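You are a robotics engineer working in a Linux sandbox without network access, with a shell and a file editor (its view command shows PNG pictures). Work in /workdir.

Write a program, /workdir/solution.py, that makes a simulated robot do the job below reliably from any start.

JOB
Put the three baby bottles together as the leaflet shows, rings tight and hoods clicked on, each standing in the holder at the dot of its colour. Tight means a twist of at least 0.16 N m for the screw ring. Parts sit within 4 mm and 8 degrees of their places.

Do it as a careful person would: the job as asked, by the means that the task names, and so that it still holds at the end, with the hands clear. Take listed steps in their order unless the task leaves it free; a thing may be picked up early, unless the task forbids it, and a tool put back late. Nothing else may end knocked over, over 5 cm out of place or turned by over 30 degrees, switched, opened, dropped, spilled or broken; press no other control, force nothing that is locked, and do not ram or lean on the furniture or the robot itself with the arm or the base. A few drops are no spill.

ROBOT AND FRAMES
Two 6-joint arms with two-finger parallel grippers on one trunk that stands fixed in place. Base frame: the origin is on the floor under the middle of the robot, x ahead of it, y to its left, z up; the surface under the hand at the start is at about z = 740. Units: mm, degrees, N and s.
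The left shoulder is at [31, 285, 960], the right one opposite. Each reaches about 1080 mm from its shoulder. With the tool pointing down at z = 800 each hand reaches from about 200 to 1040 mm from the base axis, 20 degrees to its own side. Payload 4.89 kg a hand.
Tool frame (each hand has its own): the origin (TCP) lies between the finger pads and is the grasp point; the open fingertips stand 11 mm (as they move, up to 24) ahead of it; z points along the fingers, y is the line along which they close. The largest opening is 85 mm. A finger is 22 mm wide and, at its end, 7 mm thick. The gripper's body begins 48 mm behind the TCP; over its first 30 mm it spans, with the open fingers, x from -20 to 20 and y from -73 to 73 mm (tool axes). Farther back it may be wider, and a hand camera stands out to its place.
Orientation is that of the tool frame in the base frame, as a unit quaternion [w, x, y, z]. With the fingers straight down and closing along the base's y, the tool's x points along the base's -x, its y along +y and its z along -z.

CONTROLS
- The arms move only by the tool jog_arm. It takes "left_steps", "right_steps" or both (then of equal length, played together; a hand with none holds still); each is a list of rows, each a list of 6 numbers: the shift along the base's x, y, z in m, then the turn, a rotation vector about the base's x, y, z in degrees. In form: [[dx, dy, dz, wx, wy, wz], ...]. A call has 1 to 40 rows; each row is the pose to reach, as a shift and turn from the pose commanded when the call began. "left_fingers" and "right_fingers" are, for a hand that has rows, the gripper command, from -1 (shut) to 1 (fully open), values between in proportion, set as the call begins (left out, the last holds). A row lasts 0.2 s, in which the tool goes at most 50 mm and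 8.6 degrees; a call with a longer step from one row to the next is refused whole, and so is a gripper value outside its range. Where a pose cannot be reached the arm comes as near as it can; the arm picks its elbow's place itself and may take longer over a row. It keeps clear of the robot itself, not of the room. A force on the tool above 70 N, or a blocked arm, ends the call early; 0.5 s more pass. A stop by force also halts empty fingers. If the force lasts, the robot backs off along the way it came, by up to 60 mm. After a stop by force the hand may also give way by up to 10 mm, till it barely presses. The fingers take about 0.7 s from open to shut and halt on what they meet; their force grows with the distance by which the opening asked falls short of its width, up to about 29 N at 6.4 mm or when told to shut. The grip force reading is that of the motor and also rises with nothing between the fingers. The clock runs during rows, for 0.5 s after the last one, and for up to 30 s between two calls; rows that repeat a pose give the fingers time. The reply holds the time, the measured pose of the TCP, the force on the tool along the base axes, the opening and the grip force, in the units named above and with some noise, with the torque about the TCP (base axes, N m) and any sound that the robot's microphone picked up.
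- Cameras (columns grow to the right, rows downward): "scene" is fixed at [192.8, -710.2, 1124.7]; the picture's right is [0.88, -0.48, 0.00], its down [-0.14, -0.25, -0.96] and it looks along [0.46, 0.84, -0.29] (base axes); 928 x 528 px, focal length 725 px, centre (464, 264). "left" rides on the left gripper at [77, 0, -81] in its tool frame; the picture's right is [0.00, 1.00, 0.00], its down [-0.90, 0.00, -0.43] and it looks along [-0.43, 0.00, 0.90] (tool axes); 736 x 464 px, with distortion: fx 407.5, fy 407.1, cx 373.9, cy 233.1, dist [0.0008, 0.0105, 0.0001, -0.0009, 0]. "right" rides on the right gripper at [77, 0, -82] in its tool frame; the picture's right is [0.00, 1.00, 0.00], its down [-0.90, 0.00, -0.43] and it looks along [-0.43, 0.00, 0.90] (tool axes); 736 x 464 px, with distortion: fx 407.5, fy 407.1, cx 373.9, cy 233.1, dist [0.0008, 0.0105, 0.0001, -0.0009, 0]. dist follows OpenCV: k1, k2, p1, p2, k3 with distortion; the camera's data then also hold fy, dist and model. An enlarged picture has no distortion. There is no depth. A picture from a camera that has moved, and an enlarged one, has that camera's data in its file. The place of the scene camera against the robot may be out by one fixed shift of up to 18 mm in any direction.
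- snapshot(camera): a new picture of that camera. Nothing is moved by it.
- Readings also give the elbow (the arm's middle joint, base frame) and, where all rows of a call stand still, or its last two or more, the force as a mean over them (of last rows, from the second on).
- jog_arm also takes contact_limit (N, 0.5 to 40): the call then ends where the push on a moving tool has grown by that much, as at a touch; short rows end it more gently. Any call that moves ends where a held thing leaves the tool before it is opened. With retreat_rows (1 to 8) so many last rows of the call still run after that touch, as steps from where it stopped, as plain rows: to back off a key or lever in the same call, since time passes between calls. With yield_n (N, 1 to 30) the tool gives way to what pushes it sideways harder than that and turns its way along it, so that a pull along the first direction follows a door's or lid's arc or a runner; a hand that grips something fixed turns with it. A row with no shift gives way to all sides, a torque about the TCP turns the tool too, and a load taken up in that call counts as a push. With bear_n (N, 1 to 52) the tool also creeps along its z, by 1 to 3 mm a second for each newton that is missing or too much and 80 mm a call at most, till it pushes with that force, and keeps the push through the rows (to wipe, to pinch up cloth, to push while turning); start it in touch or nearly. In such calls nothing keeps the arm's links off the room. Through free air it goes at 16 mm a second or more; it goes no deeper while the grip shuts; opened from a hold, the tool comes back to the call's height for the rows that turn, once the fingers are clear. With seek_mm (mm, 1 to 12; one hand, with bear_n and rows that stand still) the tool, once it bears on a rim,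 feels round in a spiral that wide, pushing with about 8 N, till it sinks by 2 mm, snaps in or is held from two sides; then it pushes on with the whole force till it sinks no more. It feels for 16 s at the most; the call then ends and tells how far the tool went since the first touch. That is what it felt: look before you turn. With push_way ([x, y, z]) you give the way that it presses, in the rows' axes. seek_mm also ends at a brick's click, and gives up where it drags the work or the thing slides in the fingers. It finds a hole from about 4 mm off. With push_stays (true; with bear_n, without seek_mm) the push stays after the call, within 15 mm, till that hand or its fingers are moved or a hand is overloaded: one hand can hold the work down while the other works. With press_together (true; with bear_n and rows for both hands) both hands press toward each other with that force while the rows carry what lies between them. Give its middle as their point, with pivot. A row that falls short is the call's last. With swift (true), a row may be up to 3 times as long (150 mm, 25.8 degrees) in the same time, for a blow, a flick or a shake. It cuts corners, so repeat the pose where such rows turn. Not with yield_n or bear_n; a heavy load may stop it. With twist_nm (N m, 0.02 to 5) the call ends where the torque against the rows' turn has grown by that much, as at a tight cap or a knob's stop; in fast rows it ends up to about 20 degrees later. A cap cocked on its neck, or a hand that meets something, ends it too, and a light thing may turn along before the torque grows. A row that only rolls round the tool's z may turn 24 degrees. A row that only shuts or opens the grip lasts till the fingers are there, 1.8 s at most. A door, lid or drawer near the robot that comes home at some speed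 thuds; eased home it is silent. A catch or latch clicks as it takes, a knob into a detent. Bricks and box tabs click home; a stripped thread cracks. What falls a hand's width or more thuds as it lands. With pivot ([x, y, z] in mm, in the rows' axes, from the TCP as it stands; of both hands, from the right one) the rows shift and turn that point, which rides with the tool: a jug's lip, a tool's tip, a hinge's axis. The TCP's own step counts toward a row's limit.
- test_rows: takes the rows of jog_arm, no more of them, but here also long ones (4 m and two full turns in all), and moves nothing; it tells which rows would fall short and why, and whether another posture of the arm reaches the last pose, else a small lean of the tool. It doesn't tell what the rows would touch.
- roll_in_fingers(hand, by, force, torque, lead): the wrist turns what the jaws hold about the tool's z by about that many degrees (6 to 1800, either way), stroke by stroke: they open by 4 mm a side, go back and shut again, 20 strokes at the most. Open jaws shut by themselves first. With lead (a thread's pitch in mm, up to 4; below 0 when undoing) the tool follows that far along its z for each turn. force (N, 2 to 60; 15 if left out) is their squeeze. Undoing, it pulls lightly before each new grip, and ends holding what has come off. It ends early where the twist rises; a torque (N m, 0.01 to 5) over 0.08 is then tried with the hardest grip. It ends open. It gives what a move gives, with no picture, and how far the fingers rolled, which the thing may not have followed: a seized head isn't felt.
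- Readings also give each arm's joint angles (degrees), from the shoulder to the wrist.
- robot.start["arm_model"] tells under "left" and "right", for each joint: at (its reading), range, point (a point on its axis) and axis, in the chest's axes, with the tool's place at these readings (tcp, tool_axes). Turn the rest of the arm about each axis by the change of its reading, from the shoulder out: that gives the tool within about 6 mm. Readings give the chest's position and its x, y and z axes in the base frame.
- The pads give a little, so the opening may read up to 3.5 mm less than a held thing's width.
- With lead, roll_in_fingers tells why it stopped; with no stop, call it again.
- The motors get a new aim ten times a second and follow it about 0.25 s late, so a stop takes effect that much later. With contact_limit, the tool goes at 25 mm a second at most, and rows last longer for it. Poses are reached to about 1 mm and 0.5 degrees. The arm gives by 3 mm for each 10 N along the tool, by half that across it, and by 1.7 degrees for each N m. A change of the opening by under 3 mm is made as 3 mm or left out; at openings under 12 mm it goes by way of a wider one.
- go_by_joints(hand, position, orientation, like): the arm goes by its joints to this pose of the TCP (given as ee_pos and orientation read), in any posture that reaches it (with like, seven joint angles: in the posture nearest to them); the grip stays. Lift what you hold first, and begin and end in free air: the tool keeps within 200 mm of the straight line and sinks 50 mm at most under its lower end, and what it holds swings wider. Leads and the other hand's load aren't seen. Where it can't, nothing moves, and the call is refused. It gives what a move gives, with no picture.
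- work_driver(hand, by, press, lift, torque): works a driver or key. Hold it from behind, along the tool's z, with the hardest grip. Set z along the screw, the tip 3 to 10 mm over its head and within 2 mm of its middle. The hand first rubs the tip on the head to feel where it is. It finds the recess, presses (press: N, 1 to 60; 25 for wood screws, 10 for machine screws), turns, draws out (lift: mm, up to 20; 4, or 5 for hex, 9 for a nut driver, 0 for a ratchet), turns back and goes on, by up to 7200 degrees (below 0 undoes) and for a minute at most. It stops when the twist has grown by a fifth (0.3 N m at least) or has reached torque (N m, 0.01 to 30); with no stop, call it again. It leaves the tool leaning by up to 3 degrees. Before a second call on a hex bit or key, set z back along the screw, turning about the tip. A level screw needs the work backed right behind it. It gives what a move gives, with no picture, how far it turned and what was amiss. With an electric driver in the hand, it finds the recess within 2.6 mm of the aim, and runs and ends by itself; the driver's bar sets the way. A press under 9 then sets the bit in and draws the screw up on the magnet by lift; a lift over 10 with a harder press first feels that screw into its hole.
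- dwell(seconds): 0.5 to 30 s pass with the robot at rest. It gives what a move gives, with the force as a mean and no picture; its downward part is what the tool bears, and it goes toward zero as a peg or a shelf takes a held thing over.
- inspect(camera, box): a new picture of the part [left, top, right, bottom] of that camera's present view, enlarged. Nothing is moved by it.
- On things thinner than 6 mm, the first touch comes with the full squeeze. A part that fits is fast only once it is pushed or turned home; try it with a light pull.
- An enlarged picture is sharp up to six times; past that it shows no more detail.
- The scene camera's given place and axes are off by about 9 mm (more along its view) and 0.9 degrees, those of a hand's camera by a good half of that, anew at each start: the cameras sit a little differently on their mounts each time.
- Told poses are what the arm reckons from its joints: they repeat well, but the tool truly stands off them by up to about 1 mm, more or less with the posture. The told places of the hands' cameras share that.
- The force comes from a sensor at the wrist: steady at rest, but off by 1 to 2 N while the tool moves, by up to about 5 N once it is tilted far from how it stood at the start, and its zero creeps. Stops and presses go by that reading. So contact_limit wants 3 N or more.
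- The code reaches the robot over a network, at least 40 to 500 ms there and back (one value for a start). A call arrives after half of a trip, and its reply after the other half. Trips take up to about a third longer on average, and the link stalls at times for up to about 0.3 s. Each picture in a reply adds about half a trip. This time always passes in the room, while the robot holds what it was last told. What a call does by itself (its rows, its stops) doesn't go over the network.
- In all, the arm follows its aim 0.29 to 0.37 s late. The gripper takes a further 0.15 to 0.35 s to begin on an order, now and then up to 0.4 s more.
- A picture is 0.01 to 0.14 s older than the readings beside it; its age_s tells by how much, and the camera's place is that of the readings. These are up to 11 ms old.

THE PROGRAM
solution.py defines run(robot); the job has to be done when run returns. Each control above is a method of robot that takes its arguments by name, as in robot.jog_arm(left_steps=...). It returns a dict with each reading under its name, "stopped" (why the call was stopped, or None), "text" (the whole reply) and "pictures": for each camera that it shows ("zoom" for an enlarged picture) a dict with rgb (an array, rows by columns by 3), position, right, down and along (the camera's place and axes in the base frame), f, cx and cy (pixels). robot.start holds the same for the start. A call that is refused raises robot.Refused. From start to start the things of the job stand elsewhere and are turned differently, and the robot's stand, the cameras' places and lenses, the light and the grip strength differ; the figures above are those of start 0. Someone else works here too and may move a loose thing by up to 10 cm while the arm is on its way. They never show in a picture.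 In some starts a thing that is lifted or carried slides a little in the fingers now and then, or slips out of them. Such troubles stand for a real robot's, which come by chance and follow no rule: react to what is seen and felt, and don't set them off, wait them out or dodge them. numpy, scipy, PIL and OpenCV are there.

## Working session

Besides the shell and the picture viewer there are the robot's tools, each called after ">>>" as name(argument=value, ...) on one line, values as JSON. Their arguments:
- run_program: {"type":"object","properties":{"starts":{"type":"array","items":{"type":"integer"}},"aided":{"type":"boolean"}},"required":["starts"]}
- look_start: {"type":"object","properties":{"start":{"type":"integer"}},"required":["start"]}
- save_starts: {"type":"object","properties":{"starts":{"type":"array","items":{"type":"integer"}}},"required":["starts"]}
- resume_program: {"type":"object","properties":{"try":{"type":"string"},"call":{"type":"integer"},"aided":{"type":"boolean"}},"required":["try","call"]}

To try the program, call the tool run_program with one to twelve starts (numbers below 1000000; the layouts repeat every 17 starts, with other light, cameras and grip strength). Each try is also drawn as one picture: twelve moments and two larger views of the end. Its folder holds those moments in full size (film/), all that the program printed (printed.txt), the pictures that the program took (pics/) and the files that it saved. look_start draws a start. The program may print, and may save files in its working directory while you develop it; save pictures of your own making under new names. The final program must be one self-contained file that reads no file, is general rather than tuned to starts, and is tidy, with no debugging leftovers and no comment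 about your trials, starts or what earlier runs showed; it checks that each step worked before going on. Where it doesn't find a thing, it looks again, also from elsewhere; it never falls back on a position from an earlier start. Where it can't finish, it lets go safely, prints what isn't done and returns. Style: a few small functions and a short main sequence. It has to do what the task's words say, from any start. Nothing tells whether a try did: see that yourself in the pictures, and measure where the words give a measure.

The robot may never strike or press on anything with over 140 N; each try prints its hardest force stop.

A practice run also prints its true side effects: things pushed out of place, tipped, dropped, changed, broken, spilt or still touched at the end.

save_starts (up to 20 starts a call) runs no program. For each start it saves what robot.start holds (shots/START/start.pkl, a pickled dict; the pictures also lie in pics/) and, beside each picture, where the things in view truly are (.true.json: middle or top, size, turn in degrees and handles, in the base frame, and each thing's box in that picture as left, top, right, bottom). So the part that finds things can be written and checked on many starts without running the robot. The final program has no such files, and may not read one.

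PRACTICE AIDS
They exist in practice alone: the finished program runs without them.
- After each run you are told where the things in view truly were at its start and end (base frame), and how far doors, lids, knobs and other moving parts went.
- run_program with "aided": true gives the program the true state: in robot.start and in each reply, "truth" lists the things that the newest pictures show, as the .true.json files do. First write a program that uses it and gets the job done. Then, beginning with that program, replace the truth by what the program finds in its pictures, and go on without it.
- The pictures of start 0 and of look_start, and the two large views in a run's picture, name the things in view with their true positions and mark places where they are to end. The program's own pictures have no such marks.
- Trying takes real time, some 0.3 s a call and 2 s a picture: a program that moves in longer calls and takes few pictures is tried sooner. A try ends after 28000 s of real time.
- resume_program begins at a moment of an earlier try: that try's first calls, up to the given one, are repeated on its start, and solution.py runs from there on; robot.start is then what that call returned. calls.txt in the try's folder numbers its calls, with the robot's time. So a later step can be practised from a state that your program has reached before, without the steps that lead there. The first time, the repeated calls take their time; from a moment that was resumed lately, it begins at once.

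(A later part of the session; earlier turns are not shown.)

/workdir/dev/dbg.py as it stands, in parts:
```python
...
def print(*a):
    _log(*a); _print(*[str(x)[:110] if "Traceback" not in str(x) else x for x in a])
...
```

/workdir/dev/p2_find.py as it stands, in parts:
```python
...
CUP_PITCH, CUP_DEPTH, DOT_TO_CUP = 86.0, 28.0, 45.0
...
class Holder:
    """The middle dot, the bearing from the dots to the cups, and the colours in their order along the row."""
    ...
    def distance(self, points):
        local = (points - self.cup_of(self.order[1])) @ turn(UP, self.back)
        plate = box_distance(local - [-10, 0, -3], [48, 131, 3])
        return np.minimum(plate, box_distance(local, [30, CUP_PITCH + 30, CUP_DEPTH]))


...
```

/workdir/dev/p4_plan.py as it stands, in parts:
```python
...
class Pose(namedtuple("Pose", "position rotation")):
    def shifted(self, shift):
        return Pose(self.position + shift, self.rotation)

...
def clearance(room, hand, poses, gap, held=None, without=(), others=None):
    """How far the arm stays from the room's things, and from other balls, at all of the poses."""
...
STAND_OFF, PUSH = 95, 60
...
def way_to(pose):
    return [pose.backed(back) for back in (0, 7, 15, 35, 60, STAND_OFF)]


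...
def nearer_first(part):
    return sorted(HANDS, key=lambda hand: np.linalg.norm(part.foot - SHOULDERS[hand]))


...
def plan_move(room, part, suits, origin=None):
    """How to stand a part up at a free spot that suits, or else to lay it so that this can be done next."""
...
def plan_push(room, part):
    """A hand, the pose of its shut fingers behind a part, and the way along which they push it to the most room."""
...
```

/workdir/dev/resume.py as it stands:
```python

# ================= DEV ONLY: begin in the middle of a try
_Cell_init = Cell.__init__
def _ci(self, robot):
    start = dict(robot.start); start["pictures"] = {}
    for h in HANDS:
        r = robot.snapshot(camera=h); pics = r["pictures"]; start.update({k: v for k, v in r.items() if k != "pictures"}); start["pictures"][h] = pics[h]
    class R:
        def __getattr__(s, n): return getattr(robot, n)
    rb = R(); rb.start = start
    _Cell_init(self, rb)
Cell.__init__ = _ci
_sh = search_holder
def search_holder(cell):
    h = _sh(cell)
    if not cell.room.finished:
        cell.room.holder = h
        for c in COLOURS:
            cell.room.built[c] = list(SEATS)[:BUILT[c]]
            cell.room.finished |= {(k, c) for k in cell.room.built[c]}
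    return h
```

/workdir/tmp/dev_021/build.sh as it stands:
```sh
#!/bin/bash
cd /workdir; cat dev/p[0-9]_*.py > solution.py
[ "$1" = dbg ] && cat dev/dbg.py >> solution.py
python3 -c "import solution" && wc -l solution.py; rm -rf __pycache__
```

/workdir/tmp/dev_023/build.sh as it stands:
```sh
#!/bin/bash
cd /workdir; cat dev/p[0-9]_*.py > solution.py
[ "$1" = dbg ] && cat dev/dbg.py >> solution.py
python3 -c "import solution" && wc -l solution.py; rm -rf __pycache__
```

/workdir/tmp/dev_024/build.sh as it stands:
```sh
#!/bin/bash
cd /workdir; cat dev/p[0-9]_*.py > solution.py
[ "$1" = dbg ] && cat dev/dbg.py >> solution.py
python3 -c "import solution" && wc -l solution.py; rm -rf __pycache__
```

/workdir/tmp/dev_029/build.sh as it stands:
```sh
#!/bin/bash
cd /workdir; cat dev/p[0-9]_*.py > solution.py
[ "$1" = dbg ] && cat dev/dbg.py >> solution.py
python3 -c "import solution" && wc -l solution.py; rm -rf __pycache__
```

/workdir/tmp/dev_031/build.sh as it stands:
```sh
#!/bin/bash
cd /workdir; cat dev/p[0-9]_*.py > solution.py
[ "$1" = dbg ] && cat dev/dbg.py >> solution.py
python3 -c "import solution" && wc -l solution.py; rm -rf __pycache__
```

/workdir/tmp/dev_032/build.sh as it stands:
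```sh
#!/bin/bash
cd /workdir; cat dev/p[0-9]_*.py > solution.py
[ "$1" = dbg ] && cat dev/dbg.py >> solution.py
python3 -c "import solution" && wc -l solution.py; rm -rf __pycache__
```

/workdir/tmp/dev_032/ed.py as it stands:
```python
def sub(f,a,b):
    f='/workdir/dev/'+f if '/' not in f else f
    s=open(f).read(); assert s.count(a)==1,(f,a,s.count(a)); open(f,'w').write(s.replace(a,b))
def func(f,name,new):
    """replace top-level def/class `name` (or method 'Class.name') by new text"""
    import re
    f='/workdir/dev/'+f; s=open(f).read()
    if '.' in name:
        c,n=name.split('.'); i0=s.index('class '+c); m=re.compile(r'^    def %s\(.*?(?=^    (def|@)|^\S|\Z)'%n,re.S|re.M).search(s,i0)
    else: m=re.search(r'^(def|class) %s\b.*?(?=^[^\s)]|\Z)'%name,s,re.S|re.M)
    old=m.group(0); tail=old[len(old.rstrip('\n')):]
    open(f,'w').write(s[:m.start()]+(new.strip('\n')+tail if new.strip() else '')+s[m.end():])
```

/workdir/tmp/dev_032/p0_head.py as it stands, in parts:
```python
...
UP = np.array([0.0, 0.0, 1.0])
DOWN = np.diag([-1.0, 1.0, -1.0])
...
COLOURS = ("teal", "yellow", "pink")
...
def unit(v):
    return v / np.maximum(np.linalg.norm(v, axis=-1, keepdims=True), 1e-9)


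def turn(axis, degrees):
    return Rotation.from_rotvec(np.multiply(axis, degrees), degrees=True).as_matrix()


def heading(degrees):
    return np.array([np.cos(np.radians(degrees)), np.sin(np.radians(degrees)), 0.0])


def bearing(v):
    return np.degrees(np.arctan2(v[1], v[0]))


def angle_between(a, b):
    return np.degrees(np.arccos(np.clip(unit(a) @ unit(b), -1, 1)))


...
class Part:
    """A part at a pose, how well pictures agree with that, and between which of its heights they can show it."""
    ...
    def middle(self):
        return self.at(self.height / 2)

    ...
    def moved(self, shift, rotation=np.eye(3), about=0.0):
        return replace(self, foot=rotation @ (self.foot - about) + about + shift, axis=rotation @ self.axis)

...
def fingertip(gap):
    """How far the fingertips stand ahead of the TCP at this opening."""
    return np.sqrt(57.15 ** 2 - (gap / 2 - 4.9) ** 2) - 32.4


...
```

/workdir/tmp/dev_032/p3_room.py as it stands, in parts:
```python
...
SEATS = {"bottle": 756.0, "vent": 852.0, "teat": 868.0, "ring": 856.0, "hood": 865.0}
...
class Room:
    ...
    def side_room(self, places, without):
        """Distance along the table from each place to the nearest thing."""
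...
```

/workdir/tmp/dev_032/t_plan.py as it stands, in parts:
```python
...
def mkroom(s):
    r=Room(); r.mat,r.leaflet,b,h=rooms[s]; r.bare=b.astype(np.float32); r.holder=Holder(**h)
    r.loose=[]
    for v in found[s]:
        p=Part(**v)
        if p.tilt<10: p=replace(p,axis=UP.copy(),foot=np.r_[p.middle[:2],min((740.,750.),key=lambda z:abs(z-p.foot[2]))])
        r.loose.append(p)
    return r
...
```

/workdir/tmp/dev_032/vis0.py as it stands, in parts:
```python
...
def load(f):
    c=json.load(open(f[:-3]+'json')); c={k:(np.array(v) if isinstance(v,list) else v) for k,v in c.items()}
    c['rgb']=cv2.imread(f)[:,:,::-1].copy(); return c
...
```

```bash
cd /workdir && cat dev/t_plan.py | head -30; cat > tmp/t_push1.py <<'EOF'
__name__='x'
exec(open('/workdir/dev/t_plan.py').read())
room=mkroom(269%17); print(room.holder, room.leaflet[0], room.mat)
room.holder=Holder(np.array([687.6-DOT_TO_CUP,40.2,756.]),0.05,room.holder.order); room.leaflet=(np.array([891.,23,740]),room.leaflet[1])
room.loose=[]
for c in COLOURS: room.built[c]=list(SEATS)
foot=np.array([746.6,85.3,779.6]); mid=np.array([745.5,64,772.5])
part=Part('hood','pink',foot,unit(mid-foot)); room.loose=[part]
surface, ways = part.surface(), np.array([heading(a) for a in range(0, 360, 20)])
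rotations = [turn(UP, roll) @ turn(heading(90), lean) @ DOWN for lean in (0, 20, -20, 35, -35) for roll in range(0, 360, 30)]
gains = room.side_room(part.middle + PUSH * ways, part) - room.side_room(part.middle[None], part)
for way,g in zip(ways,gains):
    track = [share * PUSH * way for share in (0.25, 0.5, 0.75, 1)]
    d=room.distance(np.vstack([surface + shift + 8 * UP for shift in track[:3]]), without=(part,)).min()
    behind = part.middle + (((surface - part.middle) @ way).min() - 14) * way
    tip = np.r_[behind[:2], surface[:, 2].min() + 13]
    best=(-99,)
    for rotation, hand in itertools.product(rotations, nearer_first(part)):
        start = Pose(tip - fingertip(0) * rotation[:, 2], rotation)
        stroke = [start.shifted(shift) for shift in track]
        c=(clearance(room, hand, [start], 0),clearance(room, hand, way_to(start), 0),clearance(room, hand, stroke + way_to(stroke[-1]), 0, without=(part,)))
        best=max(best,(min(c),*c))
    print(round(bearing(way)),round(g),round(d,1),np.round(best,1))
EOF
python3 tmp/t_push1.py
```

```text
exec(open('/workdir/dev/t_util.py').read())
import pickle
found=pickle.load(open('/workdir/tmp/found.pkl','rb')); rooms=pickle.load(open('/workdir/tmp/room.pkl','rb'))
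def mkroom(s):
    r=Room(); r.mat,r.leaflet,b,h=rooms[s]; r.bare=b.astype(np.float32); r.holder=Holder(**h)
    r.loose=[]
    for v in found[s]:
        p=Part(**v)
        if p.tilt<10: p=replace(p,axis=UP.copy(),foot=np.r_[p.middle[:2],min((740.,750.),key=lambda z:abs(z-p.foot[2]))])
        r.loose.append(p)
    return r
def g(x): return '%s lean%d h%g op%d m%.0f tilt%.0f'%(x.hand[0],x.grip.lean,x.grip.height,x.opening,x.merit,angle_between(x.pose.rotation[:,2],-UP)) if x.grip else '%s m%.0f'%(x.hand[0],x.merit)
if __name__=='__main__':
  for s in map(int,sys.argv[1:]):
    room=mkroom(s); print('== start',s,'holder',room.holder.dot,'%.0f'%room.holder.back,room.holder.order)
    for kind in SEATS:
        for colour in COLOURS:
            t0=time.process_time()
            part=min([p for p in room.loose if (p.kind,p.colour)==(kind,OWN_COLOUR.get(kind,colour))],key=lambda p: p.tilt + np.linalg.norm(p.foot - room.holder.cup_of(colour)) / 10)
            txt='%-13s %s t%2.0f '%(part,part.foot.round(),part.tilt)
            for k in range(4):
                plan=part.tilt==0 and plan_fitting(room,part,colour)
                if plan: txt+=' | fit '+g(plan[0])+' -> m%.0f'%plan[1].merit; break
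                mv=plan_move(room,part,lambda p:plan_fitting(room,p,colour))
                if not mv: txt+=' | NO PLAN'; break
                txt+=' | move '+g(mv[0])+' -> %s t%.0f m%.0f'%(mv[2].foot.round(),mv[2].tilt,mv[1].merit)
                room.loose.remove(part); part=settled(mv[2]); room.loose.append(part)
            room.loose.remove(part); room.built[colour].append(kind)
            if kind=='ring':
                pl=list(plan_screwing(room,colour)); pf=[p for p in pl if clearance(room,p[0].hand,way_to(p[0].pose),68)>3]Traceback (most recent call last):
  File "/workdir/tmp/t_push1.py", line 3, in <module>
    room=mkroom(269%17); print(room.holder, room.leaflet[0], room.mat)
  File "<string>", line 5, in mkroom
KeyError: 14
```

```bash
cd /workdir && python3 - <<'EOF'
import pickle
r=pickle.load(open('tmp/room.pkl','rb')); print(sorted(r))
for k in r: print(k, r[k][1][0], r[k][1][1][0].round(2), r[k][0][0])
EOF
sed -i 's/mkroom(269%17)/mkroom(0)/' tmp/t_push1.py; python3 tmp/t_push1.py
```

```text
[0, 5, 6, 13, 19, 20, 24, 26, 28, 29]
0 [828. 108. 740.] [1. 0. 0.] [643.99993896  89.99987793 740.        ]
13 [931. 153. 740.] [ 1.   -0.03  0.  ] [743.40075684 131.41333008 740.        ]
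5 [886. 141. 740.] [1. 0. 0.] [693.01144409 139.140625   740.        ]
6 [835.  89. 740.] [1. 0. 0.] [643.2713623   90.01513672 740.        ]
19 [837. 144. 740.] [1. 0. 0.] [643.48046875 140.94616699 740.        ]
20 [891. 201. 740.] [1. 0. 0.] [696.98590088 123.1998291  740.        ]
24 [891. 131. 740.] [1. 0. 0.] [690.92297363 139.04992676 740.        ]
26 [836. 146. 740.] [1. 0. 0.] [641.45245361 147.88195801 740.        ]
28 [887. 142. 740.] [1. 0. 0.] [693.49996948 140.49987793 740.        ]
29 [884. 141. 740.] [1. 0. 0.] [690.83737183 137.84197998 740.        ]
Holder(dot=array([591.35,  89.45, 756.  ]), back=np.float64(0.17247593099962444), order=('pink', 'yellow', 'teal')) [828. 108. 740.] (array([644.,  90., 740.]), array([[1., 0., 0.],
       [0., 1., 0.],
       [0., 0., 1.]]), array([152., 347.,  10.]))
0 56 9.6 [-18.1 -18.1 -18.1 -17.4]
20 52 9.6 [-17.5 -17.  -17.5  -4.5]
40 42 9.6 [-14.9 -14.9 -14.9  -3.4]
60 27 9.6 [-8.5 -8.5 -8.5 -4.5]
80 9 5.7 [-3.  -1.3 -3.   2. ]
100 -8 -4.6 [ 2.2  2.2  2.2 10.6]
120 -28 -14.5 [5.5 5.6 5.6 5.5]
140 -37 -19.7 [-0.7  3.6  3.6 -0.7]
160 -37 -24.5 [-5.3  3.4  3.4 -5.3]
180 -37 -25.0 [-4.5  3.5  3.5 -4.5]
-160 -37 -24.5 [1.6 6.  6.  1.6]
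-140 -37 -22.5 [5.1 5.1 5.1 6. ]
-120 -28 -12.6 [3.5 3.5 3.5 8.6]
-100 -8 -4.6 [5.5 5.5 5.5 9.5]
-80 9 5.6 [2.1 4.  4.  2.1]
-60 27 9.6 [-10.  -10.  -10.   -7.5]
-40 42 9.6 [-18.1 -18.1 -18.1 -16.1]
-20 52 9.6 [-19.2 -19.2 -19.2 -12. ]
```

```bash
cd /workdir && python3 - <<'EOF'
import sys; sys.path.insert(0,'dev')
from ed import *
func('p4_plan.py','plan_push','''def plan_push(room, part):
    """A hand, the pose of its shut fingers behind a part, and the way along which they push it to the most room."""
    surface, ways = part.surface(), np.array([heading(room.holder.back + azimuth) for azimuth in range(0, 360, 10)])
    rotations = [turn(UP, roll) @ turn(heading(90), lean) @ DOWN
                 for lean in (0, 20, -20, 35, -35) for roll in range(0, 360, 30)]
    here, near, far = (room.side_room(part.middle + share * PUSH * ways, part) for share in (0, 1, 2.5))
    for way in [ways[index] for index in np.argsort(-near - far / 3) if near[index] > here[index] - 10]:
        track = [share * PUSH * way for share in (0.25, 0.5, 0.75, 1)]
        if room.distance(np.vstack([surface + shift + 8 * UP for shift in track[:3]]), without=(part,)).min() < 0:
            continue
        behind = part.middle + (((surface - part.middle) @ way).min() - 14) * way
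        tip = np.r_[behind[:2], surface[:, 2].min() + 13]
        for rotation, hand in itertools.product(rotations, nearer_first(part)):
            start = Pose(tip - fingertip(0) * rotation[:, 2], rotation)
            stroke = [start.shifted(shift) for shift in track]
            if (clearance(room, hand, [start], 0) > 3 and clearance(room, hand, way_to(start), 0) > 3
                    and clearance(room, hand, stroke + way_to(stroke[-1]), 0, without=(part,)) > 3):
                return hand, start, way
    return None
''')
EOF
cat > tmp/t_push2.py <<'EOF'
__name__='x'
exec(open('/workdir/dev/t_plan.py').read())
room=mkroom(0)
room.holder=Holder(np.array([687.6-DOT_TO_CUP,40.2,756.]),0.05,room.holder.order); room.leaflet=(np.array([891.,23,740]),room.leaflet[1]); room.mat=(np.array([694.,40,740]),)+room.mat[1:]
room.loose=[]
for c in COLOURS: room.built[c]=list(SEATS)
foot=np.array([746.6,85.3,779.6]); mid=np.array([745.5,64,772.5])
part=Part('hood','pink',foot,unit(mid-foot)); room.loose=[part]
for k in range(6):
    t0=time.process_time(); mv=plan_move(room,part,lambda p:True)
    if mv: print('move',g(mv[0])); break
    pp=plan_push(room,part); print(part.middle.round(), pp and (pp[0],bearing(pp[2]),angle_between(pp[1].rotation[:,2],-UP)),time.process_time()-t0)
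    if not pp: break
    part=part.moved(45*pp[2]); room.loose=[part]
EOF
bash dev/build.sh; python3 tmp/t_push2.py; for w in holder leaflet; do python3 dev/t_near.py 1 5 $w hood110 hood90 teat110 vent78 bottle90 > tmp/near_$w.txt 2>&1 & done; wait; cat tmp/near_holder.txt tmp/near_leaflet.txt
```

```text
1734 solution.py
[745.  64. 772.] ('left', np.float64(-89.95000000000002), np.float64(19.999999999999975)) 7.05368601
[746.  19. 772.] ('left', np.float64(-79.94999999999997), np.float64(19.999999999999975)) 5.646824315
[753. -25. 772.] ('right', np.float64(60.04999999999999), np.float64(19.999999999999993)) 2.0775651699999997
move r lean65 h14 op68 m-2 tilt46
teat 110 NONE loc[ -42. -108.   11.] ax[ 0.4 -0.8 -0.3] lf210 s19 nb71 14s | m m ok 8s | push110 m ok 12s | push80 m ok 15s | m m ok 9s
vent 78 m m ok 7s | m ok 2s | m ok 2s | m ok 2s | m ok 2s
hood 90 m ok 1s | m ok 1s | push110 m ok 5s | m ok 2s | m ok 2s
hood 110 push-10 m ok 5s | m ok 1s | m ok 2s | m ok 1s | m ok 2s
bottle 90 m ok 3s | m ok 3s | m ok 2s | m ok 3s | m ok 3s
teat 110 push140 push120 push100 push90 push-90 push90  22s | m m ok 7s | push-10 push30 push40 push40 push-10 push-30  16s | m m ok 15s | push110 m ok 7s
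vent 78 push0 m ok 6s | push-100 push-100 push90 m ok 20s | m ok 3s | push-110 m ok 6s | m ok 2s
hood 90 m ok 1s | m ok 1s | m ok 2s | m ok 2s | push-100 push120 m ok 7s
hood 110 m ok 2s | m m ok 4s | push-110 m ok 6s | m m ok 5s | m m ok 4s
bottle 90 m ok 1s | m ok 2s | m ok 1s | m ok 2s | m ok 1s
```

```bash
cd /workdir && bash dev/build.sh dbg; echo 'PATIENCE=9; BUILT={"teal":5,"yellow":5,"pink":4}' >> solution.py; cat dev/resume.py >> solution.py; python3 -c "import solution"; rm -rf __pycache__; sed -n 80,130p dev/dbg.py
```

```text
1834 solution.py
    _log("built", cell.room.built)
_fing = Arm.fingers
def _fi(self, gap):
    _fing(self, gap)
    if gap < 30: _log("  fingers", self.hand, gap, "->", self.reading("finger_gap"), self.reading("finger_force"), "F", self.reading("ft_force"))
Arm.fingers = _fi
_app = Arm.approach
def _ap(self, goal, *a, **k):
    r = _app(self, goal, *a, **k); _log("  approach", self.hand, goal.position, "short", _d(r if r is None else float(r)), "off", self.pose.position - goal.position, "F", self.reading("ft_force")); return r
Arm.approach = _ap
for _n in "do_step clear_hands put_away take put_down examine lower_soft lower_rigid check_bottle look_at_seat make_room_to_screw steady_bottle press_hood plan_move push_free best_height".split(): _wrap(_n)
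for _n in ["stroke_ring"]: _wrap(_n, False)
_wrap("shift_of", False, _refind); _wrap("study", False, _study); _wrap("survey", True, _survey)
_wrap("sight_holder", False, lambda r, room, view: _log("   ", _d(room.holder), "dots", len(dots_near(room.holder, view, 10))))
_wrap("calibrate", True, lambda r, cell, hand, *a, **k: _log("   mount", hand, np.round(cell.arms[hand].mount, 2).tolist(), "white", np.round(cell.arms[hand].white * 100, 2).tolist(), len(cell.arms[hand].sightings), _d(cell.room.holder)) )
PATIENCE = 4
_run = run
def run(robot):
    try: _run(robot)
    except Exception: print(_tb.format_exc())
    _log("END cpu %.0f" % _t.process_time())
```

>>> resume_program(try="033_start269", call=1081, aided=true)

```text
start 269: the program ran to its end; ended at 2495 s after 302 calls; force stops 0; side effects: none; picture: runs/036_start269/film.png
truly, at the start (base frame, mm): bottle holder middle [676.0, 40.0, 767.0], turned -90.0 degrees; baby bottle middle [790.0, -121.0, 805.0], turned -136.0 degrees; vent insert middle [558.0, 37.0, 760.0], turned 138.0 degrees; bottle teat middle [712.0, -263.0, 768.0], turned 92.0 degrees; baby bottle middle [805.0, 359.0, 805.0], turned 5.0 degrees; vent insert middle [576.0, 413.0, 755.0], turned 0.0 degrees; bottle teat middle [523.0, -289.0, 763.0], turned -82.0 degrees; baby bottle middle [821.0, -293.0, 805.0], turned 37.0 degrees; vent insert middle [579.0, 182.0, 760.0], turned 43.0 degrees; bottle teat middle [548.0, -96.0, 768.0], turned 49.0 degrees; screw ring middle [673.0, 242.0, 759.0], turned -17.0 degrees; bottle hood middle [681.0, -181.0, 772.0], turned -64.0 degrees; screw ring middle [656.0, -267.0, 759.0], turned 176.0 degrees; bottle hood middle [795.0, 240.0, 772.0], turned -90.0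 degrees; screw ring middle [721.0, 345.0, 759.0], turned 56.0 degrees; bottle hood middle [839.0, 57.0, 772.0], turned 103.0 degrees
truly, at the end (base frame, mm): bottle holder middle [676.0, 40.0, 767.0], turned -90.0 degrees; baby bottle middle [686.0, 127.0, 811.0], turned -151.0 degrees; baby bottle middle [686.0, 39.0, 811.0], turned 5.0 degrees; baby bottle middle [686.0, -46.0, 811.0], turned 36.0 degrees; screw ring middle [686.0, 127.0, 865.0], turned 170.0 degrees; bottle hood middle [686.0, 127.0, 888.0], turned -75.0 degrees; screw ring middle [686.0, 39.0, 865.0], turned -1.0 degrees; bottle hood middle [686.0, 39.0, 888.0], turned -90.0 degrees; screw ring middle [686.0, -46.0, 865.0], turned -118.0 degrees; bottle hood middle [686.0, -46.0, 888.0], turned -165.0 degrees
The pink bottle, at its hood: there was no way to take the pink hood and stand it up; looking again.
The pink bottle, at its hood: there was no way to take the pink hood and stand it up; looking again.
The pink bottle, at its hood: there was no way to take the pink hood and stand it up; looking again.
All three bottles are put together.
```

```bash
cd /workdir && cut -c1-200 runs/036_start269/log.txt | grep -v "check_bottle\|built\|best_height\|study" | sed -n 12,110p
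```

```text
  80 2071.8  do_step  hood pink
  80 2071.8   examine  <pink hood [754.1  64.6 752.9] t21 s0.91 [err [4.9 7.4 2. ] true tilt 109]>
  90 2093.8   = examine <pink hood [746.5  85.3 779.9] t109 s1.00 [err [0.5 0.1 0.5] true tilt 109]> cpu 3.2
  90 2093.8   plan_move  <pink hood [746.5  85.3 779.9] t109 s1.00 [err [0.5 0.1 0.5] true tilt 109]> 
  90 2093.8   push_free  <pink hood [746.5  85.3 779.9] t109 s1.00 [err [0.5 0.1 0.5] true tilt 109]>
  91 2102.5      fingers left 0 -> 0.0 20.8 F [0.1 1.2 0.6]
  96 2118.2      approach left [752.7 111.8 785.3] short None off [0.3 0.3 0.1] F [-1.4  0.4  0.5]
  98 2121.6      * stopped in row 9 (left hand): the force on the tool changed by as much as was asked; the commanded pose now li [] [753.1  86.1 785.2] F [-0.8  1.3  0.6]
  98 2121.6      approach left [752.8  51.8 785.3] short 34.25 off [ 0.3 34.3 -0.1] F [-0.8  1.3  0.6]
 100 2124.5   !! do_step there was no way to take the pink hood and stand it up
 100 2124.5  The pink bottle, at its hood: there was no way to take the pink hood and stand it up; looking again.
 100 2124.5  clear_hands 
 104 2133.4  survey 
 131 2165.2  H[688.2  40.3 756. ] 0.19 [[676.0, 40.0, 767.0]] leaflet [891.  23. 740.]
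 131 2165.2      <pink hood [753.5  62.8 754.9] t19 s0.95 [err [4.1 7.4 4.2] true tilt 109]>
 131 2165.2  do_step  hood pink
 131 2165.2   examine  <pink hood [753.5  62.8 754.9] t19 s0.95 [err [4.1 7.4 4.2] true tilt 109]>
 138 2181.4   = examine <pink hood [749.6  81.7 779.5] t109 s1.00 [err [ 0.1 -0.1  0.1] true tilt 109]> cpu 4.7
 138 2181.4   plan_move  <pink hood [749.6  81.7 779.5] t109 s1.00 [err [ 0.1 -0.1  0.1] true tilt 109]> 
 138 2181.4   push_free  <pink hood [749.6  81.7 779.5] t109 s1.00 [err [ 0.1 -0.1  0.1] true tilt 109]>
 139 2192.7      fingers left 0 -> 0.0 26.3 F [-0.4  1.4  1.8]
 144 2208.4      approach left [752.2 109.5 784.7] short None off [-0.2  0.5  0.8] F [-1.4  2.2  0.9]
 146 2212.9      * stopped in row 14 (left hand): the force on the tool changed by as much as was asked; the commanded pose now l [] [752.6  62.  786.1] F [-1.4 -0.2  3.3]
 146 2212.9      approach left [752.4  49.5 784.7] short 12.53 off [ 0.2 12.5  1.4] F [-1.4 -0.2  3.3]
 148 2215.8   !! do_step there was no way to take the pink hood and stand it up
 148 2215.8  The pink bottle, at its hood: there was no way to take the pink hood and stand it up; looking again.
 148 2215.8  clear_hands 
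 152 2225.1  survey 
 179 2256.9  H[688.1  40.6 756. ] 0.16 [[676.0, 40.0, 767.0]] leaflet [891.  23. 740.]
 179 2256.9      <pink hood [732.   60.5 764.2] t42 s0.94 [err [-5.  -1.8  8.9] true tilt 109]>
 179 2256.9  do_step  hood pink
 179 2256.9   examine  <pink hood [732.   60.5 764.2] t42 s0.94 [err [-5.  -1.8  8.9] true tilt 109]>
 187 2274.7   = examine <pink hood [759.4  67.7 780.2] t110 s1.00 [err [-0.3 -0.2  0.4] true tilt 109]> cpu 4.6
 187 2274.7   plan_move  <pink hood [759.4  67.7 780.2] t110 s1.00 [err [-0.3 -0.2  0.4] true tilt 109]> 
 187 2274.7   push_free  <pink hood [759.4  67.7 780.2] t110 s1.00 [err [-0.3 -0.2  0.4] true tilt 109]>
 188 2284.3      fingers left 0 -> 0.0 23.4 F [-1.2  0.7  2. ]
 193 2300.1      approach left [745.6 101.9 785.4] short None off [-0.4  0.   0.7] F [-1.6  1.8  0.9]
 195 2305.9      approach left [756.1  42.8 785.4] short None off [ 0.9  0.2 -0.8] F [-2.   1.1  1. ]
 197 2308.8   !! do_step there was no way to take the pink hood and stand it up
 197 2308.8  The pink bottle, at its hood: there was no way to take the pink hood and stand it up; looking again.
 197 2308.8  clear_hands 
 201 2318.2  survey 
 228 2349.9  H[688.1  40.2 756. ] 0.17 [[676.0, 40.0, 767.0]] leaflet [891.  23. 740.]
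 228 2349.9      <pink hood [772.1  11.1 754. ] t11 s0.81 [err [7. 7. 4.] true tilt 109]>
 228 2349.9  do_step  hood pink
 228 2349.9   examine  <pink hood [772.1  11.1 754. ] t11 s0.81 [err [7. 7. 4.] true tilt 109]>
 235 2365.2   = examine <pink hood [768.8  21.  779.6] t109 s1.00 [err [ 0.1 -0.2  0.3] true tilt 109]> cpu 3.7
 235 2365.2   plan_move  <pink hood [768.8  21.  779.6] t109 s1.00 [err [ 0.1 -0.2  0.3] true tilt 109]> 
 235 2365.2   = plan_move (<right h14 lean90 op68 m-8 tilt35> <right h14 lean90 op68 m-16 tilt69> <pink hood [802.1  24.8 759.1] t22 s0.00 [err [40.1 32.1  8. ] true tilt 109]>) 
 235 2365.2   take  <pink hood [768.8  21.  779.6] t109 s1.00 [err [ 0.1 -0.2  0.3] true tilt 109]> <right h14 lean90 op68 m-8 tilt35>
 240 2380.0      seen <pink hood [770.   20.8 779.6] t109 s0.91 [err [ 1.3 -0.4  0.3] true tilt 109]> snug 0.82 shift [ 1.2 -0.2  0. ] 
 243 2387.2      approach right [771.6   1.8 787.4] short None off [-0.3 -0.1 -0.1] F [ 1.2 -1.1  0.8]
 244 2389.4      fingers right 0 -> 44.9 32.5 F [ 1.4 -1.3  0.5]
 246 2392.8   = take right 
 246 2392.8   put_down right <right h14 lean90 op68 m-16 tilt69> <pink hood [802.1  24.8 759.1] t22 s0.00 [err [  2.1  70.1 -70. ] true tilt 109]>
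 252 2409.7      * stopped in row 16 (right hand): the force on the tool changed by as much as was asked; the commanded pose now  [] [806.   16.3 780.2] F [ 2.2 -0.6  0.5]
 252 2409.7      approach right [805.8  17.  777.6] short 2.59 off [ 0.2 -0.7  2.6] F [ 2.2 -0.6  0.5]
 255 2414.0   = put_down <pink hood [802.1  24.8 750. ] t0 s0.00 [err [1.1 9.8 0.5] true tilt 0]> 
 255 2414.0   examine  <pink hood [802.1  24.8 750. ] t0 s0.00 [err [1.1 9.8 0.5] true tilt 0]>
 265 2434.2   = examine <pink hood [801.4  14.7 750. ] t0 s1.00 [err [ 0.4 -0.3  0.5] true tilt 0]> 
 265 2434.2   take  <pink hood [801.4  14.7 750. ] t0 s1.00 [err [ 0.4 -0.3  0.5] true tilt 0]> <left h11 lean0 op68 m11 tilt0>
 268 2440.2      seen <pink hood [801.2  14.6 750. ] t0 s1.00 [err [ 0.2 -0.4  0.5] true tilt 0]> snug 0.93 shift [-0.2 -0.1  0. ] 
 271 2447.8      approach left [801.2  14.6 776.1] short None off [ 0.2 -0.4  0.7] F [-1.2  1.2  2. ]
 272 2449.9      fingers left 0 -> 45.6 32.4 F [-1.1  1.   4.6]
 274 2454.0   = take left 
 278 2459.6       H[686.5  40.5 756. ] 0.06 dots 3
 278 2459.6     seen <pink ring [686.1 -46.2 856. ] t0 s0.85 [err [ 0.1 -0.2  0. ] true tilt 0]> snug 0.50 shift [-0.6 -0.7  0. ] 
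 278 2459.6   lower_soft left <pink hood [686.1 -46.2 866.5] t0 s0.00 [err [ -1.9  -0.2 -82. ] true tilt 0]>
 280 2464.7      * stopped in row 12 (left hand): the force on the tool changed by as much as was asked; the commanded pose now l [] [687.1 -46.1 904.5] F [-1.4  0.7  3. ]
 280 2464.7      approach left [686.9 -46.2 896.6] short 7.91 off [0.2 0.1 7.9] F [-1.4  0.7  3. ]
 282 2465.8        H[686.5  40.1 756. ] 0.07 dots 3
 285 2471.7      approach left [686.9 -46.2 893.6] short None off [ 0.3  0.2 -1.1] F [-1.3  1.2  1.8]
 289 2475.8     seen <pink hood [686.3 -45.9 866.5] t0 s0.91 [err [0.3 0.1 0. ] true tilt 0]> snug 0.67 shift [0.2 0.3 0. ] 
 289 2475.8   press_hood  pink
 290 2478.0      fingers left 0 -> 0.0 26.9 F [-1.3  1.   2. ]
 294 2483.5      * stopped in row 7 (left hand): the force on the tool changed by as much as was asked; the commanded pose now li [] [686.5 -46.1 934.9] F [-1.1  0.6  3.1]
 294 2483.5      approach left [686.6 -45.9 936. ] short -1.14 off [-0.1 -0.2 -1.1] F [-1.1  0.6  3.1]
 295 2485.8      *  ['heard: snap'] [687.1 -46.8 932.9] F [-3.7  1.5 27.2]
 298 2490.0  clear_hands 
 300 2494.9  All three bottles are put together.
 300 2494.9  END cpu 53
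```

```bash
cd /workdir && bash dev/build.sh && rm -rf tmp/dev_037 && mkdir tmp/dev_037 && cp dev/p*.py tmp/dev_037/ && awk 'length>120' solution.py | wc -l; grep -n "truth\|open(\|imwrite\|DEV\|debug\|pickle" solution.py; grep -n "^\s*#" solution.py; python3 -m pyflakes solution.py 2>&1 | head
```

```text
1734 solution.py
0
23:# Every part is round. Its outline is a list of (height over its foot, radius).
35:# The tilt at which a part rests when it lies on its side.
147:# ---------------------------------------------------------------- the gripper's shape, in the tool's axes
163:# ---------------------------------------------------------------- pictures
165:# A tint is a wedge of hues in the plane (log R/G, log B/G), and how far inside it a colour counts in full.
252:# ---------------------------------------------------------------- fitting outlines to pictures
371:# ---------------------------------------------------------------- finding the holder
484:# ---------------------------------------------------------------- finding the loose parts
594:# ---------------------------------------------------------------- the room
598:# The order of the leaflet's steps, and how high each part's foot sits in the finished bottle.
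600:# How much higher a part rests before it is screwed or pressed home, and between which heights it shows on its seat.
746:# ---------------------------------------------------------------- the arms' reach and shape
873:# ---------------------------------------------------------------- grasps
875:# A grip meets the part's axis at a height, that deep behind the fingertips, leaning from the axis.
1034:# ---------------------------------------------------------------- moving and looking
1226:# ---------------------------------------------------------------- looking round
1228:# Places to look from: so far ahead and to the left of the holder, and pitched so far.
1233:# Looks at the holder's dots: azimuth, slant, distance and pitch.
1397:# ---------------------------------------------------------------- taking and leaving parts
1399:# A touch further over its place than this is an obstacle, not a part that has slid a little in the fingers.
1485:# ---------------------------------------------------------------- the steps of the leaflet
1488:# How far over its seat the grip on a soft part is eased, and to which opening.
1658:# ---------------------------------------------------------------- the job
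python3.13: No module named pyflakes
```

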